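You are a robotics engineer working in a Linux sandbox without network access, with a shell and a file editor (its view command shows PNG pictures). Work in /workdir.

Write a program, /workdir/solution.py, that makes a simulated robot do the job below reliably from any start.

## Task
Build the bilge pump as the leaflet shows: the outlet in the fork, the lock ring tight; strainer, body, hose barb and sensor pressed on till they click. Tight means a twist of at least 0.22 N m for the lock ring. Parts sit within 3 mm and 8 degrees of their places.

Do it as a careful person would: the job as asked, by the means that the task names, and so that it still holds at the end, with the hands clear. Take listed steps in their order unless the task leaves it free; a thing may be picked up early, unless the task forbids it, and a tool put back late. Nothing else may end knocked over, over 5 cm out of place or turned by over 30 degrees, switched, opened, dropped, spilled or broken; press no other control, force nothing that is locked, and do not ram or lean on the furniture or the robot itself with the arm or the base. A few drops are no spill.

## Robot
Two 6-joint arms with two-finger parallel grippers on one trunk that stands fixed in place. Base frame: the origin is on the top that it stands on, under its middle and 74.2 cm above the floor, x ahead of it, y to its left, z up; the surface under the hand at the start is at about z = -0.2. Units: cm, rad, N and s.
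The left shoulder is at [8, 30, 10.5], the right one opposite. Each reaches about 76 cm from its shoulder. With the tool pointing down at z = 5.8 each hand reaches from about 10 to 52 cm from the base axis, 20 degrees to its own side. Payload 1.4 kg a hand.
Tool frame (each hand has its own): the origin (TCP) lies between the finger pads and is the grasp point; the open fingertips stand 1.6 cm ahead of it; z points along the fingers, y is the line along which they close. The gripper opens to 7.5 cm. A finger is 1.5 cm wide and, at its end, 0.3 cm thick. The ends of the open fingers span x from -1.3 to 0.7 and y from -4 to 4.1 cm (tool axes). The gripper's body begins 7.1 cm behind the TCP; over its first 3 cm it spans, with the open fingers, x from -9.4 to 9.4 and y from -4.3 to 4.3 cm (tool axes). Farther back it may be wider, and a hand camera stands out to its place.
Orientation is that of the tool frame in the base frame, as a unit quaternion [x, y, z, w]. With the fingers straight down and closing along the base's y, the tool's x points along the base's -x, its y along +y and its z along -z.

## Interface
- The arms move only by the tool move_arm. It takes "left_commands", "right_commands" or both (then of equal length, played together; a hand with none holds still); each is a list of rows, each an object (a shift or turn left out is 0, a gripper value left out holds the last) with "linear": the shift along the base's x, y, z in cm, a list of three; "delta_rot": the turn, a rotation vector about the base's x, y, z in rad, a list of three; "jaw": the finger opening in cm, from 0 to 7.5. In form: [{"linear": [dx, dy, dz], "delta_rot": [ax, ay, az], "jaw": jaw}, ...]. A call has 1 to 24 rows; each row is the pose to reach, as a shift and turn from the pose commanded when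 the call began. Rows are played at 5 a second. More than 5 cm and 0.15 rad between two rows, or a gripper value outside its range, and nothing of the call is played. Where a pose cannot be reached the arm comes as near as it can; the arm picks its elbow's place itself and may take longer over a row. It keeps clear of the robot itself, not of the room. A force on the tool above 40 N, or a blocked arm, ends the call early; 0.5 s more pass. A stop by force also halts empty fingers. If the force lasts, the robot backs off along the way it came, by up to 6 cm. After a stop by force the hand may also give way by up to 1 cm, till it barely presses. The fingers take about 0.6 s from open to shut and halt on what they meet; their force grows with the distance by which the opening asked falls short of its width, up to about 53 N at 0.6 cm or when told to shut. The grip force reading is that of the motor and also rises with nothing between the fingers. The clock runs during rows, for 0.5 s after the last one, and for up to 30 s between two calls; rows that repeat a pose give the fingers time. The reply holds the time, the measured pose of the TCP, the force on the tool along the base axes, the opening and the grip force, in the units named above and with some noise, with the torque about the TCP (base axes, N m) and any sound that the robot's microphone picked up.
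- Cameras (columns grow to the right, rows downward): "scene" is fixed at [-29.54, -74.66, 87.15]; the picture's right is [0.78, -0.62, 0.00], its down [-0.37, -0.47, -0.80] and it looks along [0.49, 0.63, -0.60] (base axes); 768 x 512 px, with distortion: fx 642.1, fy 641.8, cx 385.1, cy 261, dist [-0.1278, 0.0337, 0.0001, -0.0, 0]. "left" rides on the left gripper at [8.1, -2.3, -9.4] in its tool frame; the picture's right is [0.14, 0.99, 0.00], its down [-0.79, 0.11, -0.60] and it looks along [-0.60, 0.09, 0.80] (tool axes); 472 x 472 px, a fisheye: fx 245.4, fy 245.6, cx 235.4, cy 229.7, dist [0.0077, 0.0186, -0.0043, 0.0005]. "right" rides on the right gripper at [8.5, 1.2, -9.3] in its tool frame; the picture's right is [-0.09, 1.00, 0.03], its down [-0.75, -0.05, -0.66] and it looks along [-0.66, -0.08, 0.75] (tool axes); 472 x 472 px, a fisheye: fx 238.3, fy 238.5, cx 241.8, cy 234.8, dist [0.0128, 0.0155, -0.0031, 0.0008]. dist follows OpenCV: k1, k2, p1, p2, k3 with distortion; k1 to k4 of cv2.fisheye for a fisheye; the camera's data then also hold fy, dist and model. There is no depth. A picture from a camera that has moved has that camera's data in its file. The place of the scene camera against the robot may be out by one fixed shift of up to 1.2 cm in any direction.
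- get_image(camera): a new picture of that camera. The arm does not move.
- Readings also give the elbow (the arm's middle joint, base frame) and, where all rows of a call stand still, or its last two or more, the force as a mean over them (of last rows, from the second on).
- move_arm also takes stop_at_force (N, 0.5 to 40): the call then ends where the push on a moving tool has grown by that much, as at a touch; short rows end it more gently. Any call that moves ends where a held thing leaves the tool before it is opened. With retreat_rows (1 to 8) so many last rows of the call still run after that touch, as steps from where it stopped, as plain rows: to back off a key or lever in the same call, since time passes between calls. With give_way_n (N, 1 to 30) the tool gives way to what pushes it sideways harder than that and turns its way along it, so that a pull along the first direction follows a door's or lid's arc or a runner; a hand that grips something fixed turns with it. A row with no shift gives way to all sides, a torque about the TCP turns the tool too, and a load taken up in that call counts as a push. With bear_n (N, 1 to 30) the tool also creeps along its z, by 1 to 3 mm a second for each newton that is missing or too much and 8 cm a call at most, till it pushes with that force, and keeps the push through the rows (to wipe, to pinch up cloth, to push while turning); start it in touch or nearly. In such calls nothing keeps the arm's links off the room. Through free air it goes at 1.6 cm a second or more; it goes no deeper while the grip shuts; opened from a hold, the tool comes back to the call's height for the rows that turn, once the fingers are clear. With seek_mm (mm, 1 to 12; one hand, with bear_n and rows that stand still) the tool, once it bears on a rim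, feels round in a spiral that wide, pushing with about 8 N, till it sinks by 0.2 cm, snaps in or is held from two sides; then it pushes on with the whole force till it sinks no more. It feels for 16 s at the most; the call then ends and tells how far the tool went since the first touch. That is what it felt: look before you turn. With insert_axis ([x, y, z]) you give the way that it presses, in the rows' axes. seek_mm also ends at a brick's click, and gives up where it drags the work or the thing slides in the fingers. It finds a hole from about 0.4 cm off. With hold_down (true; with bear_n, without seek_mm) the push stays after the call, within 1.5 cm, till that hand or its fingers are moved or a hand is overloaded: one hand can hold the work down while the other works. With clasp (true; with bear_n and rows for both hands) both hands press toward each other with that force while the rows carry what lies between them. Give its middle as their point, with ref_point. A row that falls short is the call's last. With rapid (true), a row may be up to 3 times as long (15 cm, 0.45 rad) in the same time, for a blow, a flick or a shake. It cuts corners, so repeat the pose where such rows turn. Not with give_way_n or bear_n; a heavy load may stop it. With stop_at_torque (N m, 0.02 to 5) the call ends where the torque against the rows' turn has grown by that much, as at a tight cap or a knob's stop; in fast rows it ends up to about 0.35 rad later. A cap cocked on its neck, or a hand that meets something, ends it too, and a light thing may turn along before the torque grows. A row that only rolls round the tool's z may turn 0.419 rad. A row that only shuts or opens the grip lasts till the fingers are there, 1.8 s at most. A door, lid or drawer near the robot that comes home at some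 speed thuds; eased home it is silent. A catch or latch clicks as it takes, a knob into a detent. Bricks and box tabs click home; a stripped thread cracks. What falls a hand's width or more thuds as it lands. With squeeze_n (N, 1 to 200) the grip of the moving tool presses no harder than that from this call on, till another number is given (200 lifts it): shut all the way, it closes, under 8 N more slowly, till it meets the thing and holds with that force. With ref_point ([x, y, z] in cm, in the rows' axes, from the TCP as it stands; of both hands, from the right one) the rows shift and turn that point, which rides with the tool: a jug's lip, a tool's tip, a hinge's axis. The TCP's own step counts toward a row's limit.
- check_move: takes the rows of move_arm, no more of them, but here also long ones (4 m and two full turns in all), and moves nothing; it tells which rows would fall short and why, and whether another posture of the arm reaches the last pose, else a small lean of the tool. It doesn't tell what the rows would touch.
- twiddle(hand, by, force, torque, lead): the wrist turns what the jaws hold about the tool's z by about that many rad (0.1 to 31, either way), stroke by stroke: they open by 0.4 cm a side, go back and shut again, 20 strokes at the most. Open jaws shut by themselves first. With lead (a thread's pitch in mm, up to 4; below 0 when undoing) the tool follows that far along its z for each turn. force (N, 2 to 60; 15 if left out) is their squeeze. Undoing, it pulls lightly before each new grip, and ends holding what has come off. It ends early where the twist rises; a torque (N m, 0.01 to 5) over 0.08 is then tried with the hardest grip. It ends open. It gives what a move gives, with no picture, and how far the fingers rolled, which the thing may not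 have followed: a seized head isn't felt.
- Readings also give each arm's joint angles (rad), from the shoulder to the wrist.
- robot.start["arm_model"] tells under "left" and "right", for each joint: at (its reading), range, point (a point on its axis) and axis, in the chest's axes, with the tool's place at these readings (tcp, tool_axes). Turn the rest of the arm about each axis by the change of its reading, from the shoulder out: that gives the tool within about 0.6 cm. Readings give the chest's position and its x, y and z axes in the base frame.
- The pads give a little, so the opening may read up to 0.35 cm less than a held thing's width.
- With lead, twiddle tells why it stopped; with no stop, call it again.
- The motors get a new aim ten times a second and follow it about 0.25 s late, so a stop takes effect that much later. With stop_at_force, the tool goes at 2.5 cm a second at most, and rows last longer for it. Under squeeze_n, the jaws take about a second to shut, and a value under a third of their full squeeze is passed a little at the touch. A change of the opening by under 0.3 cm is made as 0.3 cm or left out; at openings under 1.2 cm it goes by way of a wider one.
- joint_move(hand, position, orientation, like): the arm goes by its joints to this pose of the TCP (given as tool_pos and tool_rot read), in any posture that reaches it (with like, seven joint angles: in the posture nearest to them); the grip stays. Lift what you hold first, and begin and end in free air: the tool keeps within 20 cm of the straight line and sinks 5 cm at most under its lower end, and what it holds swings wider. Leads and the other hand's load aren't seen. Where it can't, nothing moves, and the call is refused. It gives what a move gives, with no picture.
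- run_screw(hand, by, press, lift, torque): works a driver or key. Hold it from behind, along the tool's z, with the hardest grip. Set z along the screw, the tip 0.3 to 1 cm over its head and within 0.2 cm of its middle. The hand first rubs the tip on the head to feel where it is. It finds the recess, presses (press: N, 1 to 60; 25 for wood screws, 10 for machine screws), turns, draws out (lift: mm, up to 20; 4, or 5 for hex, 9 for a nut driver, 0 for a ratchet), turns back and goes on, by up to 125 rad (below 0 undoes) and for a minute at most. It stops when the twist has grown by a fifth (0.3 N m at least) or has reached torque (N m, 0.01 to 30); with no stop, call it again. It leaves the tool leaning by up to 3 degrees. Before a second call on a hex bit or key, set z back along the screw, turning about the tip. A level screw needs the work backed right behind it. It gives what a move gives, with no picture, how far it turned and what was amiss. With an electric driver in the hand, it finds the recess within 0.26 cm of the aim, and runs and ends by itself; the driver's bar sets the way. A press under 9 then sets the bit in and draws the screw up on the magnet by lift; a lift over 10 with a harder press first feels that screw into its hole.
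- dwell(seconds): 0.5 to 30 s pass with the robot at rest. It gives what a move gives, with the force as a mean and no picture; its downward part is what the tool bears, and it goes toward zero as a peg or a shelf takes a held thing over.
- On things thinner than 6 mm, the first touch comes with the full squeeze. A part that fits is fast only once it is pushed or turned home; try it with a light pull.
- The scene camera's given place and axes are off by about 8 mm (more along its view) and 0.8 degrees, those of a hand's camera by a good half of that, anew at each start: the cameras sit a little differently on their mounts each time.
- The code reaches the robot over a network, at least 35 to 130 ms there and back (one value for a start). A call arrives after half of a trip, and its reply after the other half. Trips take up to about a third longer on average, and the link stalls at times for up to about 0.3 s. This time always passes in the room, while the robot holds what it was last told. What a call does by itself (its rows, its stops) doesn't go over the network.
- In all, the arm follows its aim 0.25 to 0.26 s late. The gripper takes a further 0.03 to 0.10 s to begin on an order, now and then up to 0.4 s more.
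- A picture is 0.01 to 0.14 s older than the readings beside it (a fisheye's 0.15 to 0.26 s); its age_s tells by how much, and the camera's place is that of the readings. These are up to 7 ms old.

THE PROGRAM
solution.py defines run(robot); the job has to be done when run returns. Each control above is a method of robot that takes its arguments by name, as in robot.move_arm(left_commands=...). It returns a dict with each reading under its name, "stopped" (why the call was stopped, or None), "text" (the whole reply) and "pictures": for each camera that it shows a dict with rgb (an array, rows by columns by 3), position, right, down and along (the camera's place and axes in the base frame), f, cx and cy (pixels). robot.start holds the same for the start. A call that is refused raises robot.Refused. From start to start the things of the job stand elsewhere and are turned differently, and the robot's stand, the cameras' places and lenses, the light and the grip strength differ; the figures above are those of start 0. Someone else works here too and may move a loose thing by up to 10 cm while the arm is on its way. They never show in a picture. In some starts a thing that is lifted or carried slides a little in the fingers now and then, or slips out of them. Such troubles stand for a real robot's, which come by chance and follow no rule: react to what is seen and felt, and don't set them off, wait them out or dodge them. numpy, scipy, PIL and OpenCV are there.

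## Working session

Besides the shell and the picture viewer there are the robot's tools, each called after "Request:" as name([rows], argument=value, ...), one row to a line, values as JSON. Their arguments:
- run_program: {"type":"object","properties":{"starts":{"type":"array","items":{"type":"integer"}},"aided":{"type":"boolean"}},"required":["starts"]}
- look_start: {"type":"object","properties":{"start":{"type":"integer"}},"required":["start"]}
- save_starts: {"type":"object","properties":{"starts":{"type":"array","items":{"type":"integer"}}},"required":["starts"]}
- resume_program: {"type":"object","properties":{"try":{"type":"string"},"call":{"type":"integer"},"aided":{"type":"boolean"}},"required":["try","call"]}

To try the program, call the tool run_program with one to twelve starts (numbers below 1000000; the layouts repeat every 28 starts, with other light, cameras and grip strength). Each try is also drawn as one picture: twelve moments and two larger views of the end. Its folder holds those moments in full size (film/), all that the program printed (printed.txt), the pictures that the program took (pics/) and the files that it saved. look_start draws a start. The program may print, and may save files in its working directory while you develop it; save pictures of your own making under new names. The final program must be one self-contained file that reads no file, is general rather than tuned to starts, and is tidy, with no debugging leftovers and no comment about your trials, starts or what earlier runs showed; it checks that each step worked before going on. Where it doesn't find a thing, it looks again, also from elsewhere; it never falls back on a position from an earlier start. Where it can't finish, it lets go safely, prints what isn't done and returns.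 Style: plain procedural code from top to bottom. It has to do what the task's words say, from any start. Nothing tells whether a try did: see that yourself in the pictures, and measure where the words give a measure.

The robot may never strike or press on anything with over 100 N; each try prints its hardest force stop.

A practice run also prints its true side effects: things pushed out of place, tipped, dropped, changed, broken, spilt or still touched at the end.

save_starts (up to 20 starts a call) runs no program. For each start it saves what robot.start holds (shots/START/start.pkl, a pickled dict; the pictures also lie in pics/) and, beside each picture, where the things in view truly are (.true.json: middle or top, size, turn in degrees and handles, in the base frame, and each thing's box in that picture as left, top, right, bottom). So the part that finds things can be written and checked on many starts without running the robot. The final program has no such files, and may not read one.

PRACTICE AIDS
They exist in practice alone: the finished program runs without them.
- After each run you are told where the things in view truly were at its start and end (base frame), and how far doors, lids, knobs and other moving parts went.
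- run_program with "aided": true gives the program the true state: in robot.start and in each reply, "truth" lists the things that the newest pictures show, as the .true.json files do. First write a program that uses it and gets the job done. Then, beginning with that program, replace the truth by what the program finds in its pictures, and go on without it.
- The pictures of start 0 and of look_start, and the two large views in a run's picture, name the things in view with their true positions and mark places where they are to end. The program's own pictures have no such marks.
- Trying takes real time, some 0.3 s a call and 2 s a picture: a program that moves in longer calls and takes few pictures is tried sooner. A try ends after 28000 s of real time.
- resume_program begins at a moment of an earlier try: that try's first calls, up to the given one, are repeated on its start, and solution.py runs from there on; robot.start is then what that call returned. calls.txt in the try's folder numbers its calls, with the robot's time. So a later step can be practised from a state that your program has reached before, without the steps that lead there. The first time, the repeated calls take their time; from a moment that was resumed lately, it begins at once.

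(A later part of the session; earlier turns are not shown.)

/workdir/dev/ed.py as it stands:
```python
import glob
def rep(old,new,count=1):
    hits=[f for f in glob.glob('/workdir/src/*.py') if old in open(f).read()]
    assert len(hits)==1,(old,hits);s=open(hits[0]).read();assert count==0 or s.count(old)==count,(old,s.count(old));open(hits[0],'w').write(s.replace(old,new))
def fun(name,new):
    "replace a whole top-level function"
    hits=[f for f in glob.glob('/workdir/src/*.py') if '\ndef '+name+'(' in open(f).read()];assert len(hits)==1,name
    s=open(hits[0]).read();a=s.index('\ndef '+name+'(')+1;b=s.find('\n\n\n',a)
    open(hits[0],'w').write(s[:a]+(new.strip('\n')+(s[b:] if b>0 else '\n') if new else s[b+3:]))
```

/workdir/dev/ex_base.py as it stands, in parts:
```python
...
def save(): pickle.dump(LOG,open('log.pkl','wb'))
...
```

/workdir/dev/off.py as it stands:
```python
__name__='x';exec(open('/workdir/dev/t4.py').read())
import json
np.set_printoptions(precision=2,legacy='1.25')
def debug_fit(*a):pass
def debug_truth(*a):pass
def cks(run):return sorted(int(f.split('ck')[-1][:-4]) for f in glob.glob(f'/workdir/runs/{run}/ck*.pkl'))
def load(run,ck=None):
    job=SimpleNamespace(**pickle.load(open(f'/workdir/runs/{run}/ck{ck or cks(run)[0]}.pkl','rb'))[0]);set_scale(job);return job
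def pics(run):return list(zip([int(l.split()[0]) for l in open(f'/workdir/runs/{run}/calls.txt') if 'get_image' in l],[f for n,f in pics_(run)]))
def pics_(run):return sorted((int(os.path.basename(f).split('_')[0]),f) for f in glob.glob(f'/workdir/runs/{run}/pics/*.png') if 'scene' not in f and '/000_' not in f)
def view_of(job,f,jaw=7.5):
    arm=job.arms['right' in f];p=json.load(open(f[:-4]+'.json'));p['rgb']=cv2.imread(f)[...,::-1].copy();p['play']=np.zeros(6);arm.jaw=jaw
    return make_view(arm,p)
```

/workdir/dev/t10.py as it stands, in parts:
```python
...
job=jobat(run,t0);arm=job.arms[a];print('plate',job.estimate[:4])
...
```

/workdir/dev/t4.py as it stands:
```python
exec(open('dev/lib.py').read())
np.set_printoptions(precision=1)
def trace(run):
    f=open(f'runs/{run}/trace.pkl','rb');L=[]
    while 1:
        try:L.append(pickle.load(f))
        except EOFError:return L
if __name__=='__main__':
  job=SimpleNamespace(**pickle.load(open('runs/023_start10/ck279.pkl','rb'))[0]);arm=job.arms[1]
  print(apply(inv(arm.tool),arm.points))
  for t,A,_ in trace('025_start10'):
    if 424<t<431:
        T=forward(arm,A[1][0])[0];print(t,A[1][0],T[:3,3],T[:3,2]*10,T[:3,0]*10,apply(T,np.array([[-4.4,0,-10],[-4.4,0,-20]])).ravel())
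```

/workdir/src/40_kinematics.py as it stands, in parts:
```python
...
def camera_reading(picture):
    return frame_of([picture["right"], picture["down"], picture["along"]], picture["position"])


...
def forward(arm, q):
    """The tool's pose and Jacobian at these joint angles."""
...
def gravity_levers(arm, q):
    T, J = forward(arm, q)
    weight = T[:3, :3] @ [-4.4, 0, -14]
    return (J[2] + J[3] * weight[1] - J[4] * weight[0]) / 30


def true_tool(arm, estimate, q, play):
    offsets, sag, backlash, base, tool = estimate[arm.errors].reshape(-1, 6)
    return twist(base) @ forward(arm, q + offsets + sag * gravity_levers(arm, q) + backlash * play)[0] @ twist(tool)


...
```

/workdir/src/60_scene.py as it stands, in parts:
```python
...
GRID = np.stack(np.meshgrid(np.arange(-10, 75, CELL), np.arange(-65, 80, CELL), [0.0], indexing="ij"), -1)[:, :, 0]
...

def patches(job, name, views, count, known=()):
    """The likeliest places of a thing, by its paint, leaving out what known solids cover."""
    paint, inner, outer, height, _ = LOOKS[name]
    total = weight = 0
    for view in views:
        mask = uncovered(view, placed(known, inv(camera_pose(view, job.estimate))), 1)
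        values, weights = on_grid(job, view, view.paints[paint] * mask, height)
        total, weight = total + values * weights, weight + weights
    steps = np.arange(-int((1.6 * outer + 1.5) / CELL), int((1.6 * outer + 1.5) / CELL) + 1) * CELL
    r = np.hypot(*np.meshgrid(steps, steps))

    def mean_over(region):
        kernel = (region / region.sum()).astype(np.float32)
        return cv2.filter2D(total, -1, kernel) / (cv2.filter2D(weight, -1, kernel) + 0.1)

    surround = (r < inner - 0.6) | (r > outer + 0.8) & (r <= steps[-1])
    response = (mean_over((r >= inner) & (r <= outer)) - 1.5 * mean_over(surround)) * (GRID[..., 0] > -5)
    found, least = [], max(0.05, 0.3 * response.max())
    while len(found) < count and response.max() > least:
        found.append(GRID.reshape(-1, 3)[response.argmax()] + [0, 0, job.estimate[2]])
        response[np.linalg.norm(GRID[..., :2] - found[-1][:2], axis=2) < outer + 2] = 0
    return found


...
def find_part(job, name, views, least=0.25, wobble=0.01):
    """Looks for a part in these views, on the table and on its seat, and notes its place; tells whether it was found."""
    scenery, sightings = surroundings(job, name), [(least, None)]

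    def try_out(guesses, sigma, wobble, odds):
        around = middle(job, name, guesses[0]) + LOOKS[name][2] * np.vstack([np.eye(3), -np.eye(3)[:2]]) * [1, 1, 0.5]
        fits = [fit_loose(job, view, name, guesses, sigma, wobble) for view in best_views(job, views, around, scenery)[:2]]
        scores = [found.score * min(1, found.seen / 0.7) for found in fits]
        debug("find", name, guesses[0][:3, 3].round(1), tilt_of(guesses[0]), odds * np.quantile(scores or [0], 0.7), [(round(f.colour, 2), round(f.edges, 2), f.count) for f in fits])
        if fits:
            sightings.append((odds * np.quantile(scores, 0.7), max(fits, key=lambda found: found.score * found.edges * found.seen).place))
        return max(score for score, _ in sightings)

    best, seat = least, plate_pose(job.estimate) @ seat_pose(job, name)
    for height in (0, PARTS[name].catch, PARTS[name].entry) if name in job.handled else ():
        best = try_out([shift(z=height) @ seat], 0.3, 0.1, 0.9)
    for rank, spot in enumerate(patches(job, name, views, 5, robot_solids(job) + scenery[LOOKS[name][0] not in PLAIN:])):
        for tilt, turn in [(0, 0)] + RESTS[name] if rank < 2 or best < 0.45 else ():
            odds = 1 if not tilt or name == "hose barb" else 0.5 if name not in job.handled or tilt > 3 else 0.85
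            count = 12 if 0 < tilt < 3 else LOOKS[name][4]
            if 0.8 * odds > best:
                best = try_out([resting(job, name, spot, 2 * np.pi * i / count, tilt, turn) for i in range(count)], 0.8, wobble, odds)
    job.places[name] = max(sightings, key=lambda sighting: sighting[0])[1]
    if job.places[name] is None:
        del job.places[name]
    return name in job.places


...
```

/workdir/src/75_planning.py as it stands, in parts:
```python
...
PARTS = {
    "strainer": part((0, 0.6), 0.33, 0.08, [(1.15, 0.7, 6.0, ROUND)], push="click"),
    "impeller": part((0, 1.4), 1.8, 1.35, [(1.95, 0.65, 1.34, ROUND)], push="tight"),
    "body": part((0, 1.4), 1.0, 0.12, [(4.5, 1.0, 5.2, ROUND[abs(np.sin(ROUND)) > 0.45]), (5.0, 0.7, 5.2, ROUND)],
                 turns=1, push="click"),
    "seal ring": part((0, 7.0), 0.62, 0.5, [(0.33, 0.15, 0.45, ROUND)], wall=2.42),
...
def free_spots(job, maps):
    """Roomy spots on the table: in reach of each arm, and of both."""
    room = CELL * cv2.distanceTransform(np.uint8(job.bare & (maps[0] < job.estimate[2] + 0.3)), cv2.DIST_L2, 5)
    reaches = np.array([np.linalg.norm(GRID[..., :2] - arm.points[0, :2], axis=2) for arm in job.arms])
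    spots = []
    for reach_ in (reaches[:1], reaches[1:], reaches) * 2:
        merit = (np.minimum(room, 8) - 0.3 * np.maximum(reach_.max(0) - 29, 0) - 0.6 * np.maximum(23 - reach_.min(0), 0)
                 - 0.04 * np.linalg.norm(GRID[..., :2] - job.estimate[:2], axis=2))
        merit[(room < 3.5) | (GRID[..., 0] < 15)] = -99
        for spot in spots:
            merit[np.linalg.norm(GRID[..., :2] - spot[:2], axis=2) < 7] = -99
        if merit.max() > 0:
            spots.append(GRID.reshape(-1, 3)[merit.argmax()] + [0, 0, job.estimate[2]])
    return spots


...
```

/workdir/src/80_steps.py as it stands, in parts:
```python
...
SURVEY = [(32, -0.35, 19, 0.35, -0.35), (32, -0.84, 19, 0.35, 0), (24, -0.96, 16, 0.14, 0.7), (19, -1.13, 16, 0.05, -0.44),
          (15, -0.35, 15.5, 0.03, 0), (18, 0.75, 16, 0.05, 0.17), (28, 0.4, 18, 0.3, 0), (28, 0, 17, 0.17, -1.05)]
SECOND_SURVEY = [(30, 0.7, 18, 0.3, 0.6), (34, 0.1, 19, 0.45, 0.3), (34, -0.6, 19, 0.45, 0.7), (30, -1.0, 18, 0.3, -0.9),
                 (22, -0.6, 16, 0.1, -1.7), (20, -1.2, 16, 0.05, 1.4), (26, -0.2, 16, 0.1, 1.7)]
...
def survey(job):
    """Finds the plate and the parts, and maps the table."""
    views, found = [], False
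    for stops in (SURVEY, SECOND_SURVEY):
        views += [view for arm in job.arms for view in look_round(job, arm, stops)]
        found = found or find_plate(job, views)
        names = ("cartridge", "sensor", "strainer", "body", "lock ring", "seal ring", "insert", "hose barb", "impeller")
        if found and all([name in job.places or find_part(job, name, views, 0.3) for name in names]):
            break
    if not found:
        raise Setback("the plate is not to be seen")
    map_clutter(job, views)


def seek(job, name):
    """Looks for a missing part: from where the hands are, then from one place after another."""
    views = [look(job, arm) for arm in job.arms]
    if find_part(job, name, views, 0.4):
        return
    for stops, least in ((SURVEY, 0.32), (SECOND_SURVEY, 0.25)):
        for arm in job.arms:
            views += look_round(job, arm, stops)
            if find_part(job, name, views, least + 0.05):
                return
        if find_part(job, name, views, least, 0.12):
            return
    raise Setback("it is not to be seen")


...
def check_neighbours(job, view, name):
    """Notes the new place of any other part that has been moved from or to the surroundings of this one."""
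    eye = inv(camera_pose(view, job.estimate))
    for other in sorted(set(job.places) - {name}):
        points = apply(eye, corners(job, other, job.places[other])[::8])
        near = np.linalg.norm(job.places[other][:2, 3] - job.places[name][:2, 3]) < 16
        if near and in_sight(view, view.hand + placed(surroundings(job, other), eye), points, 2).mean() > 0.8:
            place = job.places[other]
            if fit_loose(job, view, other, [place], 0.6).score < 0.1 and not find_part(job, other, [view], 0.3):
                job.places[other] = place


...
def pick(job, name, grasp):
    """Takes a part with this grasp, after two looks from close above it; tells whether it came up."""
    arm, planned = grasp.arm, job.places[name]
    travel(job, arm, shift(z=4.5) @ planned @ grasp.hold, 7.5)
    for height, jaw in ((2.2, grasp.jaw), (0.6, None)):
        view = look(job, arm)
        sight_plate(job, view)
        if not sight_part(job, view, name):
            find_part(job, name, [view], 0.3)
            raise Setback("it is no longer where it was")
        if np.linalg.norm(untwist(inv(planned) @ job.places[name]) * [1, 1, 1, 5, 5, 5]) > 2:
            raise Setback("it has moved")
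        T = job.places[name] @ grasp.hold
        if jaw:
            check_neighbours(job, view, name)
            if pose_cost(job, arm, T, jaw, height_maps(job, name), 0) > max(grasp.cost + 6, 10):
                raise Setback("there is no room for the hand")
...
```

```bash
cd /workdir && cat > tmp/e.py <<'E'
exec(open('dev/ed.py').read())
rep('''        scores = [found.score * min(1, found.seen / 0.7) for found in fits]
''','''        scores = [np.sqrt(max(found.colour, 0)) * found.edges ** 2 * min(1, found.seen / 0.7) for found in fits]
''')
rep('max(fits, key=lambda found: found.score * found.edges * found.seen).place))','fits[np.argmax(scores)].place))')
rep('patches(job, name, views, 5, robot','patches(job, name, views, 8, robot')
rep('if rank < 2 or best < 0.45 else','if rank < 2 or best < 0.38 else')
rep('''    response = (mean_over((r >= inner) & (r <= outer)) - 1.5 * mean_over(surround)) * (GRID[..., 0] > -5)
''','''    response = mean_over((r >= inner) & (r <= outer)) - 1.5 * mean_over(surround)
    response *= (GRID[..., 0] > -5) & (reaches(job).min(0) < 60)
''')
rep('''def patches(job''','''def reaches(job):
    """The distance of each cell of the grid from the foot of each arm."""
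    return np.array([np.linalg.norm(GRID[..., :2] - arm.points[0, :2], axis=2) for arm in job.arms])


def patches(job''')
rep('''    reaches = np.array([np.linalg.norm(GRID[..., :2] - arm.points[0, :2], axis=2) for arm in job.arms])
    spots = []
    for reach_ in (reaches[:1], reaches[1:], reaches) * 2:
        merit = (np.minimum(room, 8) - 0.3 * np.maximum(reach_.max(0) - 29, 0) - 0.6 * np.maximum(23 - reach_.min(0), 0)
''','''    spots = []
    for away in (reaches(job)[:1], reaches(job)[1:], reaches(job)) * 2:
        merit = (np.minimum(room, 8) - 0.3 * np.maximum(away.max(0) - 29, 0) - 0.6 * np.maximum(23 - away.min(0), 0)
''')
rep('find_part(job, name, views, 0.3) for name','find_part(job, name, views) for name')
rep('find_part(job, name, views, 0.4)','find_part(job, name, views, 0.35)')
rep('((SURVEY, 0.32), (SECOND_SURVEY, 0.25))','((SURVEY, 0.23), (SECOND_SURVEY, 0.18))')
rep('find_part(job, other, [view], 0.3)','find_part(job, other, [view])')
rep('find_part(job, name, [view], 0.3)','find_part(job, name, [view])')
E
python3 tmp/e.py; cat dev/t10.py; for r in 61 65 67 68 73 81 83; do echo "--- $r"; grep "SETBACK\|>>\|unreach" runs/031_start$r/log.txt | grep -v "'snap')]" | cut -c1-230; done
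```

```text
__name__='x';exec(open('dev/t4.py').read())
np.set_printoptions(precision=2)
def jobat(run,t):
    return SimpleNamespace(**max((d for d in (pickle.load(open(f,'rb'))[0] for f in glob.glob(f'runs/{run}/ck*.pkl')) if d['reply']['time_s']<t),key=lambda d:d['reply']['time_s']))
def links(arm,q):
    T,pts=np.eye(4),[]
    for axis,point,angle in zip(arm.axes,arm.points,q-arm.at):
        pts.append(apply(T,point));R=rot(axis*angle);T=T@pose(R,point-R@point)
    return np.array(pts)
run,a,t0,t1=sys.argv[1],int(sys.argv[2]),float(sys.argv[3]),float(sys.argv[4])
job=jobat(run,t0);arm=job.arms[a];print('plate',job.estimate[:4])
print(apply(inv(arm.tool),arm.points))
for t,A,_ in trace(run):
    q,aim,f,tq=A[a]
    if t0<t<t1:
        print(round(t,1),q,links(arm,q)[2:].round(1).tolist(),links(job.arms[1-a],A[1-a][0])[3].round(1))
--- 61
86 SETBACK strainer the arm is blocked
--- 65
267 SETBACK cartridge it does not sit as it should
280 SETBACK cartridge it has moved
320 SETBACK lock ring it is no longer where it was
558 unreachable [32.125  7.052  8.218] [ 0.77   0.453  1.451  1.211  1.555 -0.761] left hand would fall short: row 12, 13, 14, 15, 16, 17 (row 12: joint 4 at its end (1 is at the shoulder); short by 2.6 cm and 5.637 rad; another p
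604 SETBACK sensor there is no way to take it
--- 67
337 SETBACK body it is not to be seen
531    >> [('stopped', 'stopped in row 11 (left hand): the held thing left the tool; the commanded pose is now the measured one'), ('stopped in row 11 (left hand)', 'the held thing left the tool; the commanded pose is now the meas
531 SETBACK cartridge stopped in row 11 (left hand): the held thing left the tool; the commanded pose is now the measured one
556 SETBACK cartridge the arm is blocked
561 unreachable [22.911 45.536  4.512] [-1.323  0.242  2.207  1.082  0.928  0.88 ] left hand would fall short: row 10, 11, 12, 13, 14, 15, 16, 17 (row 10: joint 6 at its end (1 is at the shoulder); short by 0.8 cm and 2.758 rad; a
651 SETBACK lock ring the arm is blocked
835    >> [('left hand out of reach, approached as far as the arm can', "row 1 (row 1: the arm would meet the robot's body; short by 0.5 cm and 0.017 rad)")]
835 SETBACK hose barb the arm fell short
840 unreachable [20.102 28.778  1.828] [-0.467 -0.107  2.487  1.201  0.85  -1.797] left hand would fall short: row 6, 7, 8, 9, 10, 11, 12, 13, 14, 15, 16, 17 (row 6: the arm would meet the robot's body; short by 0.3 cm and 0.157 r
860 SETBACK hose barb the arm is blocked
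865 unreachable [20.535 26.733  2.355] [-0.365 -0.494  2.666  1.021  0.795 -1.604] left hand would fall short: row 6, 7, 8, 9, 10, 11, 12, 13, 14, 15, 16, 17 (row 6: the arm would meet the robot's body; short by 0.2 cm and 0.14 ra
865 unreachable [20.81  25.936  2.348] [ 0.453 -0.257  2.462  0.97   1.552 -0.781] left hand would fall short: row 12, 13, 14, 15, 16, 17 (row 12: joint 4 at its end (1 is at the shoulder); short by 1.4 cm and 5.253 rad; another p
920 SETBACK hose barb the arm is blocked
944 unreachable [20.655 25.447  2.325] [ 1.329  0.848  1.1    0.578  1.446 -0.636] right hand would fall short: row 15, 16, 17 (row 15: the arm would meet the other arm; short by 2.4 cm and 0.0 rad; no clear posture reaches the la
--- 68
180 unreachable [16.66  28.387  1.016] [ 1.343  0.885  1.093  0.476  1.436 -0.159] right hand would fall short: row 14, 15, 16, 17 (row 14: the arm would meet the other arm; short by 0.6 cm and 0.0 rad; no clear posture reaches th
192 SETBACK seal ring the arm is blocked
204 unreachable [16.583 28.95   1.17 ] [ 1.314  0.965  0.932  0.611  1.257 -0.396] right hand would fall short: row 13, 14, 15, 16, 17 (row 13: the arm would meet the other arm; short by 1.4 cm and 0.0 rad; no clear posture reache
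216 SETBACK seal ring the arm is blocked
517    >> [('left hand out of reach, approached as far as the arm can', 'row 1 (row 1: the arm would meet the other arm; short by 1.2 cm and 0.017 rad)')]
517 SETBACK hose barb the arm fell short
--- 73
274 unreachable [20.14  28.546  1.273] [ 0.308 -0.255  2.517  0.851  1.618 -0.466] left hand would fall short: row 15, 16, 17 (row 15: the arm would meet the robot's body; short by 0.7 cm and 0.0 rad; no clear posture reaches the 
511 SETBACK insert the arm is blocked
--- 81
214 SETBACK seal ring the arm is blocked
569 SETBACK hose barb the arm is blocked
--- 83
269 SETBACK cartridge the arm is blocked
347 SETBACK lock ring the arm is blocked
348 unreachable [20.01  23.149  1.99 ] [ 0.481 -0.37   2.54   0.908  1.43  -0.8  ] left hand would fall short: row 4, 5, 6, 7, 8, 9, 10, 11, 12, 13, 14, 15, 16, 17 (row 4: the arm would meet the robot's body; short by 0.3 cm and 0
```

```bash
cd /workdir && cat > dev/blk.py <<'E'
# the moves before each 'blocked' setback
exec(open('dev/off.py').read())
for run in sys.argv[1:]:
    run=os.path.basename(run);L=open(f'runs/{run}/log.txt').read().split('\n');tr=list(trace(run))
    for i,l in enumerate(L):
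        if 'is blocked' in l:
            t=float(l.split()[0]);job=[j for j in (load(run,c) for c in cks(run)) if j.reply['time_s']<t][-1]
            print('##',run,l,'|',L[i-1][:60],'|',[x for x in L[:i] if '=====' in x][-1][:70])
            k=max(k for k,x in enumerate(tr) if x[0]<t+.5)
            a=int(np.abs(tr[k][1][1][1]-tr[k-1][1][1][1]).sum()>0);arm=job.arms[a]
            for x in tr[k-2:k]:
                q,aim,f,_=x[1][a];print('  ',arm.name[0],'%.1f'%x[0],q,((aim-q)*1000).astype(int),true_tool(arm,job.estimate,q,0)[:3,3].round(1),(forward(arm,aim)[0]-forward(arm,q)[0])[:3,3].round(1),np.round(f))
E
OMP_NUM_THREADS=1 python3 dev/blk.py runs/031*
```

```text
## 031_start61 86 SETBACK strainer the arm is blocked | 85    settle [ 0.025  0.391 -0.234] | 63 ===== strainer right 1.184 [ 44.623 -12.577  -0.392] None
   r 84.6 [ 1.02  0.84  0.99  0.92  1.5  -0.1 ] [ 0  0 12 -9 -1  0] [31.4 14.3  3.1] [-0.1 -0.1 -0.3] [-3. -5. -0.]
   r 85.6 [ 1.02  0.85  0.96  0.93  1.5  -0.1 ] [ 0  5 11 -9  0  0] [31.6 14.6  3.3] [-0.  -0.1 -0.6] [2. 4. 2.]
## 031_start67 556 SETBACK cartridge the arm is blocked | 555    settle [ 0.105  0.45  -0.291] | 537 ===== cartridge left 3.985 [51.598 38.748  2.387] (array([18.4  , 
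   l 554.6 [ 0.17  0.74  1.44  0.88  2.17 -1.35] [  5  25 -18  -3  -1   0] [51.8 34.6  2.5] [ 0.4 -0.3 -0.7] [-4.  1.  2.]
   l 555.4 [ 0.18  0.74  1.43  0.89  2.17 -1.34] [  6  21 -17  -4  -1  -1] [51.9 34.6  2.5] [ 0.4 -0.4 -0.5] [-6.  1.  1.]
## 031_start67 651 SETBACK lock ring the arm is blocked | 649    settle [ 0.08  -0.207  0.007] | 637 ===== lock ring left 1.12 [22.062 16.24  -0.48 ] None
   l 649.0 [ 0.71  0.01  2.26  0.86  1.55 -0.07] [  1 -25   3   4   0   1] [21.9 16.3  1.4] [-0.  -0.   0.4] [ 3. -2.  1.]
   l 649.8 [ 0.7  -0.    2.26  0.86  1.55 -0.08] [  4 -17  -3   2   1   3] [22.  16.3  1.7] [ 0.1 -0.2  0.4] [-0. -1. -0.]
## 031_start67 860 SETBACK hose barb the arm is blocked | 859    settle [ 0.225  0.311 -0.444] | 840 ===== hose barb left 5.901 [21.032 25.3    1.543] (array([24.099, 
   l 858.6 [-0.7   0.08  2.5   1.12  1.15  1.12] [ 17  -7   0 -18   0  14] [20.1 28.6  2. ] [ 0.3  0.  -0.2] [-4. -0.  4.]
   l 859.4 [-0.7   0.1   2.49  1.13  1.15  1.1 ] [31 -3  0 -8  0 16] [20.1 28.6  2. ] [ 0.1 -0.3 -0.1] [-3.  1.  4.]
## 031_start67 920 SETBACK hose barb the arm is blocked | 919    settle [-0.114 -0.071  0.265] | 865 ===== hose barb left 1.644 [21.058 25.211  1.621] (array([15.2  , 
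   l 918.8 [-0.2  -0.18  2.46  1.16  1.52  1.68] [-6  0 22  0  0 -6] [20.4 27.9  1.9] [-0.8 -0.1 -0.4] [3. 3. 3.]
   l 919.6 [-0.2  -0.18  2.46  1.16  1.52  1.68] [-9 -2 25  0  0 -4] [20.4 28.   1.9] [-0.8 -0.1 -0.4] [2. 1. 5.]
## 031_start68 192 SETBACK seal ring the arm is blocked | 190    settle [ 0.139  0.49  -0.485] | 180 ===== seal ring left 5.355 [14.407 29.398 -0.569] None
   l 190.8 [-0.19 -0.13  2.5   1.02  1.46  0.64] [10 -6  8 -8  0  4] [16.6 28.2  1.5] [-0.1 -0.1 -0.1] [-2. -1. -1.]
   l 191.6 [-0.19 -0.12  2.49  1.03  1.46  0.64] [ 2 -7  9 -8  0  0] [16.7 28.2  1.7] [-0.1 -0.  -0.1] [-2. -1. -0.]
## 031_start68 216 SETBACK seal ring the arm is blocked | 214    settle [ 0.047  0.677 -0.368] | 204 ===== seal ring left 6.618 [14.144 29.347 -0.416] None
   l 214.2 [ 0.14 -0.3   2.57  0.98  1.55  0.46] [  3 -10   7  -8   0   1] [15.3 27.2  1.4] [ 0.  -0.  -0.1] [-1.  0. -2.]
   l 215.0 [ 0.14 -0.25  2.54  0.99  1.56  0.46] [  0 -10   8  -8   0   0] [15.5 27.2  1.5] [ 0.  -0.  -0.1] [-2. -0. -1.]
## 031_start73 511 SETBACK insert the arm is blocked | 509    settle [ 0.075  0.267 -0.041] | 472 ===== insert left 0.749 [40.881  8.696 -0.58 ] None
   l 509.0 [0.71 0.59 1.22 1.33 1.62 0.07] [ 0 -1 14 -7 -1  0] [34.4  7.1  8.9] [-0.2  0.1 -0.3] [-3.  2. -1.]
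   l 509.9 [0.71 0.59 1.22 1.33 1.62 0.07] [ 3  9  1 -3  1  0] [34.3  7.1  8.8] [-0.1 -0.1 -0.4] [-4.  3. -2.]
## 031_start81 214 SETBACK seal ring the arm is blocked | 212    settle [-0.14  -0.064  0.182] | 198 ===== seal ring right 0.778 [19.321 -1.364 -0.094] None
   r 211.9 [ 1.08  0.24  1.99  0.73  1.58 -0.02] [-13  -2  23   0   9   0] [21.2 -2.7  1.3] [ 0.1 -1.  -0.5] [-2. -1.  6.]
   r 212.8 [ 1.07  0.24  1.99  0.73  1.58 -0.02] [-14  -2  23   0   6   0] [21.2 -2.7  1.4] [ 0.1 -1.  -0.5] [-1.  2.  5.]
## 031_start81 569 SETBACK hose barb the arm is blocked | 567    settle [-0.075 -0.093 -0.138] | 546 ===== hose barb right 3.415 [ 27.476 -35.265   1.551] (array([19.9
   r 567.2 [ 0.58 -0.08  2.57  0.78  2.13 -1.36] [ -2 -18 -19   7  -1   0] [ 26.2 -31.9   1.7] [0.6 0.3 0.6] [ 2.  0. -2.]
   r 568.0 [ 0.58 -0.08  2.56  0.78  2.13 -1.36] [  0  -2 -19   4   0   0] [ 26.4 -31.8   1.7] [0.5 0.3 0.4] [-2. -3. -0.]
## 031_start83 269 SETBACK cartridge the arm is blocked | 267    settle [ 0.011  0.219 -0.048] | 240 ===== cartridge left 1.407 [ 14.703 -23.974   0.188] None
   l 267.2 [ 0.49 -0.22  2.05  0.85  1.57  0.05] [-11   0  -1  -2   2  -2] [31.2 15.2 12.9] [0.3 0.3 0.1] [ 1. -2. -3.]
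   l 268.1 [ 0.5  -0.21  2.05  0.85  1.57  0.06] [-2 14  0  0  0 -8] [31.2 15.1 12.9] [ 0.1  0.1 -0.4] [-2.  1. -4.]
## 031_start83 347 SETBACK lock ring the arm is blocked | 345    settle [ 0.005  0.265 -0.048] | 332 ===== lock ring left 1.201 [20.147 22.869 -0.065] None
   l 345.4 [ 0.39 -0.33  2.51  0.9   1.64  0.43] [-16  30   0  -2   0  -4] [20.  23.   2.2] [-0.1  0.3 -0.4] [ 1. -2. -0.]
   l 346.2 [ 0.4  -0.32  2.51  0.9   1.65  0.44] [ -7  23   0  -7  -6 -10] [19.8 23.   2.1] [-0.   0.1 -0.3] [-1.  2. -2.]
```

```bash
cd /workdir && cat > dev/tr.py <<'E'
exec(open('dev/off.py').read())
run,a,t0,t1=sys.argv[1],int(sys.argv[2]),float(sys.argv[3]),float(sys.argv[4])
job=([j for j in (load(run,c) for c in cks(run)) if j.reply['time_s']<t1] or [load(run)])[-1];arm=job.arms[a];last=None
for t,A,_ in trace(run):
    q,aim,f,tq=A[a]
    if t0<t<t1:print('%.1f'%t,'dq',np.clip((q-last)*1000,-99,99).astype(int),'lag',((aim-q)*1000).astype(int),true_tool(arm,job.estimate,q,0)[:3,3].round(2),np.round(f).astype(int))
    last=q
E
OMP_NUM_THREADS=1 python3 dev/tr.py 031_start61 1 62 90; awk '$1>=63 && $1<=86' runs/031_start61/log.txt | cut -c1-120 | tail -12
```

```text
63.3 dq [0 0 0 0 1 0] lag [-3 -7  2 12 -9 10] [ 24.41 -34.91  17.59] [3 0 2]
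67.6 dq [ 99  99 -99 -99  12  99] lag [  3   4  18 -11   5   5] [ 44.62 -12.64   6.17] [1 1 2]
69.0 dq [  6   0  14 -11  14   4] lag [ 7 -1 16 -8  8 10] [ 44.48 -12.62   5.84] [4 1 2]
70.0 dq [ -1  18  51 -60  -3   0] lag [ 8  5 10 -6  0 10] [ 44.31 -12.7    3.86] [-5 -3 -1]
71.3 dq [ 8  4 -7 13  8  9] lag [ 3  7 -4  3  4  4] [ 44.09 -12.55   3.83] [-5 -2 -2]
72.3 dq [  0  14  40 -64  -5  -1] lag [  0  10  10 -11  -6  -4] [ 44.22 -12.41   2.37] [0 0 1]
73.5 dq [  0   7  16 -19   0   0] lag [ 1 10  7 -9  3  0] [ 44.12 -12.48   1.7 ] [-1 -1  1]
75.2 dq [ 0  0  0 -1  0  0] lag [ 1 10  7 -7  3  0] [ 44.14 -12.45   1.72] [2 0 4]
76.5 dq [ -2 -38 -99  99   0   0] lag [  0 -16 -13   9  -1  -1] [ 44.04 -12.56   5.51] [-1 -1 -3]
79.8 dq [ 99  99 -99  99 -98 -99] lag [  0 -27  16 -17  -2  -6] [31.64 14.29  3.22] [6 9 2]
81.3 dq [  2  -8  26 -16  -4   1] lag [  0 -22  14 -14 -10   8] [31.34 14.22  2.93] [4 7 2]
83.0 dq [  0   5 -13   5   3   0] lag [ 0  8 -2 -5 -3  0] [31.47 14.31  3.02] [ -4 -10  -2]
83.8 dq [ 0  3 -8  0 -3  0] lag [5 8 7 0 3 0] [31.48 14.48  3.08] [-4 -6 -1]
84.6 dq [ 0 -1  0  9  1  0] lag [ 0  0 12 -9 -1  0] [31.4  14.27  3.11] [-3 -5  0]
85.6 dq [  0  11 -26   9   0   0] lag [ 0  5 11 -9  0  0] [31.57 14.57  3.26] [2 4 2]
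86.4 dq [-1  0 -3  5  0  0] lag [ 1 -2  2 -5  0  0] [31.59 14.5   3.36] [-2 -5 -1]
87.2 dq [  0   0 -28  33   0   0] lag [ 0 -3 -9  4  0  0] [31.56 14.38  4.01] [-2 -4 -2]
88.8 dq [  0  18 -99  99   0  -1] lag [ -1  21 -23  13   0   0] [31.46 14.31  8.22] [ -6 -12  -5]
75 gripped strainer 5.49 5.534 55.1 ('TRUE', [45.3, -12.6, 0.8], [-0.4, 2.0], 104.0, 0)
80 #3 held strainer c0.54 e0.55 n272 [ 0.146  0.02  -0.029 -0.009  0.002  0.005] 5.49 
80 #4 plate c0.72 e0.66 n556 [ 0.037  0.017 -0.018 -0.002 -0.005 -0.004] 0.922
80    offset [-0.067  0.261  0.815] ('TRUE', [32.8, 14.4, 2.3], [1.1, 3.6], 154.0, 0)
81 #5 held strainer c0.53 e0.57 n265 [ 0.097  0.034  0.02  -0.002  0.002  0.001] 5.49 
81 #6 plate c0.72 e0.66 n560 [-0.02  -0.012 -0.015 -0.002 -0.002 -0.004] 0.923
81    offset [ 0.061 -0.038  0.593] ('TRUE', [32.6, 14.3, 2.1], [0.8, 3.3], 154.0, 0)
81    settle [ 0.005  0.219 -0.234]
83    settle [ 0.063  0.168 -0.053]
84    settle [-0.007  0.003  0.245]
85    settle [ 0.025  0.391 -0.234]
86 SETBACK strainer the arm is blocked
```

```bash
cd /workdir && awk '$1>=225 && $1<=321' runs/031_start65/log.txt | grep -v "settle\|plate c" | cut -c1-150; echo; awk '$1>=598 && $1<=625' runs/031_start65/log.txt | grep -v "settle\|plate c" | cut -c1-150 | head; echo;  awk '$1>=500 && $1<=525' runs/031_start68/log.txt | grep -v "settle\|plate c" | cut -c1-150
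```

```text
225 #28 seated seal ring c0.94 e0.85 n141 [-0.077  0.079 -0.09   0.021  0.012 -0.   ] ('TRUE', [34.3, 12.5, 5.9], [5.6, 6.2], 111.0, 0)
225 #29 seated seal ring c0.93 e0.84 n141 [-0.077  0.086 -0.101  0.018  0.012 -0.   ] ('TRUE', [34.3, 12.5, 5.9], [5.6, 6.2], 111.0, 0)
228 CHECKPOINT 173 cartridge cpu 31
231 ===== cartridge right 1.082 [ 41.568 -20.676  -0.565] None
234 #30 part cartridge c0.78 e0.80 n226 [-0.525  0.293 -0.169] -0.44 0.009
237 #31 part cartridge c0.71 e0.81 n258 [-0.087  0.043  0.059] -0.38 0.008
246 gripped cartridge 3.56 3.588 51.0 ('TRUE', [44.0, -20.1, 2.1], [-0.9, 5.0], 55.0, 0)
251 #32 held cartridge c0.60 e0.78 n257 [-0.019 -0.003  0.026 -0.002 -0.002  0.001] 3.56 
251    offset [ 0.94  -0.475  3.099] ('TRUE', [33.8, 11.6, 10.2], [7.2, 13.3], 98.0, 1)
252 #34 held cartridge c0.59 e0.74 n258 [-0.028 -0.01   0.007 -0.004  0.003  0.002] 3.56 
252    offset [0.228 0.117 1.723] ('TRUE', [34.4, 12.3, 8.9], [6.0, 11.9], 98.0, 0)
260    gap [-0.066 -0.203  1.547] -1.6 ('TRUE', [34.0, 12.4, 8.9], [5.9, 12.0], 98.0, 1)
261    gap [-0.697 -0.27   1.678] 3.8 ('TRUE', [33.9, 12.4, 8.9], [6.0, 11.9], 98.0, 1)
261    gap [-0.697 -0.27   1.678] 3.8 ('TRUE', [33.9, 12.4, 8.9], [6.0, 11.9], 98.0, 1)
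261    stir 1.3
264    gap [ 0.206 -0.027  0.198] -0.2 ('TRUE', [33.9, 12.1, 9.0], [6.0, 12.0], 98.0, 1)
267 #36 seated cartridge c0.20 e0.37 n225 [-0.539  0.573  0.406  0.    -0.004  0.   ] ('TRUE', [34.9, 13.2, 8.1], [4.0, 12.3], 104.0, 26)
267 SETBACK cartridge it does not sit as it should
272 CHECKPOINT 215 cartridge cpu 34
278 ===== cartridge left 0.486 [32.995 12.882  5.446] None
280 #37 part cartridge c0.00 e0.00 n0 [-0.172 -0.584 -5.434] 0.022 0.0
280 #38 part cartridge c0.72 e0.71 n207 [-1.068 -0.898  0.858] 5.617 0.459
280 SETBACK cartridge it has moved
282 CHECKPOINT 221 cartridge cpu 35
282 ===== cartridge left 0.894 [31.926 11.984  6.304] None
286 #39 part cartridge c0.00 e0.30 n16 [ 0.844  0.749 -6.333] -0.002 0.0
286 #40 part cartridge c0.67 e0.63 n212 [-0.277 -0.396  0.305] 5.806 0.555
289 #41 part cartridge c0.00 e0.48 n17 [ 1.228  0.951 -6.638] 0.004 0.0
289 #42 part cartridge c0.69 e0.61 n225 [ 0.093  0.104 -0.159] 5.703 0.519
296 gripped cartridge 3.56 3.598 51.6 ('TRUE', [34.9, 13.2, 8.1], [4.0, 12.3], 104.0, 26)
297    gap [-0.095  0.047  0.467] -3.2 ('TRUE', [34.9, 13.2, 8.5], [4.3, 12.7], 104.0, 26)
301 #43 held cartridge c0.63 e0.69 n222 [-0.132  0.173 -0.002  0.025  0.025 -0.005] 3.6 
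301    offset [-0.123  0.067  2.519] ('TRUE', [34.4, 12.5, 9.8], [6.7, 12.9], 42.0, 2)
303 #45 held cartridge c0.64 e0.69 n221 [-0.146  0.159 -0.014  0.021  0.026 -0.006] 3.6 
303    offset [-0.032 -0.006  2.089] ('TRUE', [34.3, 12.4, 9.4], [6.3, 12.5], 42.0, 2)
306    gap [-0.103  0.118  1.198] -2.0 ('TRUE', [34.3, 12.4, 8.5], [5.4, 11.5], 42.0, 1)
308    gap [-0.131  0.127  0.317] -0.8 ('TRUE', [34.2, 12.4, 7.6], [4.6, 10.6], 42.0, 1)
308    gap [-0.131  0.127  0.317] -0.8 ('TRUE', [34.2, 12.4, 7.6], [4.6, 10.6], 42.0, 1)
308    gap [-0.136  0.109  0.012] 2.3 ('TRUE', [34.2, 12.4, 7.3], [4.3, 10.4], 42.0, 1)
308    gap [-0.136  0.109  0.012] 2.3 ('TRUE', [34.2, 12.4, 7.3], [4.3, 10.4], 42.0, 1)
312 #47 seated cartridge c0.77 e0.70 n208 [-0.042 -0.319  0.002 -0.044  0.002 -0.   ] ('TRUE', [34.2, 12.5, 7.3], [4.3, 10.2], 42.0, 0)
313 CHECKPOINT 250 lock ring cpu 38
317 ===== lock ring right 4.225 [36.976 -9.486 -0.509] None
320 #48 part lock ring c0.05 e0.15 n239 [1.705 0.358 0.573] 0.061 0.001
320 #49 part lock ring c0.04 e0.15 n247 [ 1.042 -0.535  0.46 ] -1.312 0.486
320 find lock ring [32.  -6.2 -0. ] 0.0 0.514 [(0.67, 0.76, 293)]
320 find lock ring [ 42. -31.  -0.] 0.0 0.047 [(0.38, 0.3, 40)]
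320 SETBACK lock ring it is no longer where it was

598    >> [('heard', 'snap')]
598    gap [-0.133  0.017 -0.326] 16.5 ('TRUE', [34.1, 7.3, 6.0], [3.9, 8.1], 50.0, 2)
599    gap [-0.097  0.146 -0.028] -1.9 ('TRUE', [34.1, 7.3, 6.0], [3.9, 8.1], 50.0, 2)
603 #75 seated hose barb c0.68 e0.51 n114 [ 0.015 -0.025  0.088  0.009 -0.004 -0.   ] ('TRUE', [34.2, 7.3, 6.0], [4.0, 8.0], 50.0, 0)
604 CHECKPOINT 484 sensor cpu 54
604 ===== sensor None 103.359 [42.021  1.039  2.776] None
604 SETBACK sensor there is no way to take it
618 CHECKPOINT 493 sensor cpu 58
618 find sensor [41.2  1.4 -0.4] 0.0 0.464 [(0.66, 0.75, 120), (0.49, 0.85, 49)]
622 ===== sensor right 0.816 [41.598  1.096 -0.436] None

506 ===== hose barb left 2.173 [ 16.572 -19.698   1.223] (array([15.2, -0.2]), 1.795)
512 #55 part hose barb c0.81 e0.72 n163 [-0.005  0.151 -0.188] -0.103 1.795
515 #56 part hose barb c0.76 e0.67 n180 [-0.18  -0.035 -0.065] -0.178 1.803
517    >> [('left hand out of reach, approached as far as the arm can', 'row 1 (row 1: the arm would meet the other arm; short by 1.2 cm and 0.017 rad
517 SETBACK hose barb the arm fell short
```

```bash
cd /workdir && OMP_NUM_THREADS=1 python3 dev/tr.py 031_start65 1 247 267; awk '$1>=251 && $1<=261' runs/031_start65/log.txt | grep "settle\|plate c" | cut -c1-150; OMP_NUM_THREADS=1 python3 dev/t10.py 031_start65 1 259 265 | tail -3 | cut -c1-150
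```

```text
247.5 dq [  0 -37 -99  99   1   2] lag [  0 -17 -16   3  -1  -1] [ 40.38 -20.58   7.45] [ 0  0 -2]
250.8 dq [ 99  99 -99  99  -8 -20] lag [  1  -9  13 -12   0   3] [32.52 11.93 12.18] [2 3 0]
252.4 dq [  7  -4  60 -71  11   7] lag [  1 -25  23 -29   8   0] [32.7  12.6  10.96] [2 3 1]
254.1 dq [ 0  2 -6  4 -3  0] lag [  7  -5 -10  -4   3   0] [32.65 12.64 11.01] [-3 -7 -5]
254.9 dq [ 6  5 -7  0  0  0] lag [  2   8 -14   0   0   0] [32.44 12.94 10.94] [-1 -3 -2]
255.7 dq [ -9   2 -12   7  -3  -4] lag [ 0 -5 -4 -7  3  4] [32.83 12.77 11.15] [-6 -9 -7]
256.6 dq [ 7 -2  1  3  3  4] lag [-1  0 -2 -3 -3 -4] [32.5  12.84 11.2 ] [2 4 1]
257.4 dq [ -7  16 -16   8  -3  -4] lag [ 1  0  0 -8  3  4] [32.85 12.73 10.86] [ 1  1 -1]
258.2 dq [ 6 -1  0  0  1  2] lag [ 0 -1 -4  0 -1 -2] [32.58 12.88 10.91] [ 1  1 -2]
259.0 dq [-6  2 -6  7 -1 -4] lag [ 0 -4 -3 -7  1  4] [32.8  12.68 10.96] [-2 -4 -4]
260.0 dq [ 0  5 -1  2 -1  0] lag [ 0 12  0 -2  1  0] [32.73 12.7  10.74] [-2 -5 -2]
261.1 dq [ 15 -93  99 -96  14  20] lag [ -6   0  16 -41   7  -5] [31.83 12.48 10.92] [-2 -1  4]
263.5 dq [ -6  19 -31  28 -12  -7] lag [-3 26  9 17  4 -2] [31.91 12.32 10.76] [-5 -9  0]
264.3 dq [ -2  24 -52  34   1  -2] lag [  2   0 -11  15  -1   3] [32.13 12.36 10.97] [2 4 0]
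265.1 dq [ 0  2 -1  0  0 -2] lag [ 0 -4  0  0  0  2] [32.17 12.39 10.93] [-4 -8 -5]
266.3 dq [0 0 0 1 0 0] lag [ 0 -4  1  0  0  1] [32.14 12.39 10.97] [-3 -4 -3]
251 #33 plate c0.80 e0.82 n583 [-0.147  0.11   0.024  0.005  0.004 -0.002] 0.915
252 #35 plate c0.80 e0.80 n557 [-0.114 -0.061  0.058  0.004  0.002 -0.   ] 0.916
252    settle [ 0.207  0.095 -0.312]
254    settle [ 0.092  0.265 -0.429]
255    settle [-0.234 -0.047 -0.11 ]
256    settle [ 0.099  0.104 -0.046]
257    settle [-0.126  0.328 -0.292]
257    settle [ 0.14  -0.068 -0.18 ]
258    settle [-0.111 -0.033 -0.192]
261.1 [1.06 0.75 0.83 1.02 1.62 0.04] [[15.7, -12.6, 29.9], [27.7, 8.8, 35.8], [31.2, 15.1, 31.6], [30.6, 13.7, 26.5]] [26.8 35.3 41.5]
263.5 [1.06 0.77 0.8  1.05 1.61 0.03] [[16.0, -12.3, 29.5], [28.1, 8.9, 35.7], [31.6, 15.2, 31.4], [30.9, 13.7, 26.3]] [26.8 35.4 41.5]
264.3 [1.05 0.79 0.74 1.08 1.61 0.03] [[16.3, -12.0, 29.1], [28.3, 9.1, 36.0], [31.8, 15.3, 31.6], [31.1, 13.8, 26.5]] [26.8 35.4 41.5]
```

```bash
cd /workdir && cat > dev/fr.py <<'E'
exec(open('dev/off.py').read())
D=[]
for ri,run in enumerate(sorted(glob.glob('runs/03[01]*')+glob.glob('runs/028*'))):
    run=os.path.basename(run);job=load(run);tr=list(trace(run))
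    for a in (0,1):
        for x,y in zip(tr,tr[1:]):
            q,aim=y[1][a][:2];dq=q-x[1][a][0]
            if .02<np.abs(dq).max()<.25 and np.abs(aim-q).max()<.04 and abs((forward(job.arms[a],q)[0]-forward(job.arms[a],q-dq)[0])[2,3])>.9:
                D.append(np.r_[ri,a,dq,aim-q,gravity_levers(job.arms[a],q)])
D=np.array(D);np.save('tmp/fr.npy',D);print(len(D))
for j in (0,1,2,3):
    dq,lag,lev=D[:,2+j],D[:,8+j]*1000,D[:,14+max(j,1)];E=np.quantile(lev,[0,.05,.2,.5,.8,.95,1])
    print('joint',j,'lever',(E[1:]+E[:-1])/2)
    for s in (1,-1):
        print('  ',s,[ (np.quantile(lag[m],[.16,.5,.84]).round().astype(int).tolist() if m.sum()>3 else None) for m in [(s*dq>.004)&(lev>=e0)&(lev<=e1) for e0,e1 in zip(E,E[1:])]])
E
OMP_NUM_THREADS=1 python3 dev/fr.py
```

```text
1583
joint 0 lever [-1.63 -1.45 -1.25 -1.01 -0.75 -0.5 ]
   1 [[0, 3, 5], [2, 5, 6], [2, 4, 6], [1, 4, 7], [-2, 3, 6], [-6, 0, 5]]
   -1 [[-4, 1, 5], [-5, -3, 0], [-5, -3, 1], [-5, -1, 2], [-3, 1, 3], [-4, -1, 5]]
joint 1 lever [-1.63 -1.45 -1.25 -1.01 -0.75 -0.5 ]
   1 [[9, 13, 21], [9, 12, 17], [8, 12, 16], [7, 10, 14], [4, 9, 11], [-5, 5, 10]]
   -1 [[-25, -19, -11], [-25, -19, -15], [-23, -18, -14], [-18, -14, -10], [-17, -12, -9], [-16, -11, -3]]
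joint 2 lever [-1.02 -0.93 -0.87 -0.84 -0.78 -0.57]
   1 [[3, 8, 14], [2, 8, 14], [1, 8, 14], [2, 8, 13], [4, 7, 11], [2, 7, 11]]
   -1 [[-21, -12, -7], [-21, -14, -8], [-18, -12, -6], [-18, -11, -5], [-15, -11, -7], [-15, -11, -4]]
joint 3 lever [-0.19 -0.1  -0.05 -0.01  0.03  0.12]
   1 [[3, 9, 14], [7, 12, 18], [6, 11, 17], [4, 10, 15], [7, 11, 15], [4, 12, 16]]
   -1 [[-17, -13, -5], [-15, -10, -4], [-15, -10, -5], [-14, -10, -5], [-14, -10, -4], [-16, -9, -5]]
```

```bash
cd /workdir && cat > tmp/a.py <<'E'
exec(open('dev/off.py').read())
D=[]
for run in sorted(glob.glob('runs/031*')):
    run=os.path.basename(run);job=load(run);tr=list(trace(run));ts=np.array([x[0] for x in tr])
    T={int(l.split()[0]):float(l.split()[1]) for l in open(f'runs/{run}/calls.txt') if l[0].isdigit()}
    for n,f in pics(run)[16:]:
        a=int('right' in f);arm=job.arms[a];p=json.load(open(f[:-4]+'.json'));U=camera_reading(p)@inv(arm.given_mount)
        k=np.searchsorted(ts,T[n]+.01)-1
        if T[n]-ts[k]<1:
            V=forward(arm,tr[k][1][a][0])[0];D.append((np.linalg.norm((V[:3,3]-arm.points[0])[:2]),np.linalg.norm((U-V)[:3,3])))
D=np.array(D)
for r in range(10,60,8):
    m=(D[:,0]>r)&(D[:,0]<=r+8);print(r,m.sum(),np.quantile(D[m,1],[.5,.9,1]))
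E
OMP_NUM_THREADS=1 python3 tmp/a.py
```

```text
10 52 [0.04 0.07 0.14]
18 130 [0.04 0.07 0.24]
26 326 [0.04 0.08 0.19]
34 194 [0.05 0.1  0.21]
42 63 [0.04 0.09 0.25]
50 17 [0.05 0.13 0.32]Traceback (most recent call last):
  File "/workdir/tmp/a.py", line 13, in <module>
    m=(D[:,0]>r)&(D[:,0]<=r+8);print(r,m.sum(),np.quantile(D[m,1],[.5,.9,1]))
                                               ~~~~~~~~~~~^^^^^^^^^^^^^^^^^^
    return _quantile_unchecked(
        a, q, axis, out, overwrite_input, method, keepdims, weights)
    return _ureduce(a,
                    func=_quantile_ureduce_func,
    ...<5 lines>...
                    overwrite_input=overwrite_input,
                    method=method)
    r = func(a, **kwargs)
    result = _quantile(arr,
                       quantiles=q,
    ...<2 lines>...
                       out=out,
                       weights=wgt)
    slices_having_nans = np.isnan(arr[-1, ...])
                                  ~~~^^^^^^^^^
IndexError: index -1 is out of bounds for axis 0 with size 0
```

```bash
cd /workdir && cat > dev/st2.py <<'E'
# per install: part, elbow angle, attempts, stirs, settles
exec(open('dev/off.py').read())
D=[]
for run in sys.argv[1:]:
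    run=os.path.basename(run);tr=list(trace(run));ts=np.array([x[0] for x in tr])
    for b in open(f'runs/{run}/log.txt').read().split('===== ')[1:]:
        L=b.split('\n');o=[l for l in L if ' offset ' in l]
        if len(o)>1:
            a=int(' right ' in L[0]);q=tr[np.searchsorted(ts,float(o[1].split()[0]))][1][a][0]
            D.append((re.split(' left| right',L[0])[0],q[2],len(o)-1,b.count(' stir '),'SETBACK' in b,run[9:]))
for n in PARTS:
    d=[x for x in D if x[0]==n];print(n,len(d),'attempts',np.bincount([x[2] for x in d])[1:],'stirred',sum(x[3]>0 for x in d),[(x[5],round(x[1],1),x[2],x[3]) for x in d if x[2]>2 or x[3]>4])
for lo,hi in((0,.9),(.9,1.2),(1.2,1.6),(1.6,2),(2,3)):
    d=[x for x in D if lo<x[1]<=hi];print(lo,hi,len(d),np.mean([x[2]>1 for x in d]).round(2),np.mean([x[3]>0 for x in d]).round(2))
E
OMP_NUM_THREADS=1 python3 dev/st2.py runs/028* runs/030* runs/031*
```

```text
strainer 27 attempts [27] stirred 5 []
impeller 25 attempts [24  1] stirred 20 [('12', 1.7, 1, 5), ('14', 2.0, 1, 5), ('16', 2.0, 1, 5), ('18', 1.5, 1, 5), ('20', 1.7, 1, 5), ('22', 1.4, 1, 5), ('23', 1.0, 1, 5), ('24', 1.4, 2, 10), ('1', 1.5, 1, 5), ('12', 1.7, 1, 5), ('5', 2.1, 1, 5), ('6', 1.2, 1, 5), ('8', 1.6, 1, 5), ('56', 1.8, 1, 5), ('61', 2.1, 1, 5), ('67', 2.0, 1, 5), ('71', 1.3, 1, 5), ('81', 1.2, 1, 5), ('82', 1.2, 1, 5), ('83', 1.7, 1, 5)]
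body 25 attempts [25] stirred 19 [('22', 1.6, 1, 5), ('24', 1.5, 1, 5), ('12', 1.7, 1, 5), ('8', 1.5, 1, 6), ('61', 1.8, 1, 5), ('68', 1.7, 1, 5)]
seal ring 28 attempts [23  3  1  0  0  0  1] stirred 5 [('12', 1.8, 7, 33), ('16', 1.6, 2, 5), ('16', 1.6, 3, 5), ('18', 1.4, 2, 5), ('20', 1.8, 2, 5)]
cartridge 26 attempts [25  1] stirred 2 [('83', 1.7, 2, 5)]
lock ring 26 attempts [26] stirred 18 [('12', 1.5, 1, 5)]
insert 26 attempts [19  4  1  0  0  0  2] stirred 0 [('12', 1.5, 3, 0), ('14', 0.9, 7, 0), ('23', 1.7, 7, 0)]
hose barb 23 attempts [23] stirred 22 [('23', 1.6, 1, 6), ('4', 1.5, 1, 6), ('56', 1.7, 1, 6), ('68', 1.2, 1, 8), ('81', 1.6, 1, 5)]
sensor 22 attempts [21  1] stirred 1 []
0 0.9 6 0.33 0.33
0.9 1.2 36 0.03 0.36
1.2 1.6 101 0.05 0.42
1.6 2 76 0.09 0.38
2 3 9 0.0 0.67
```

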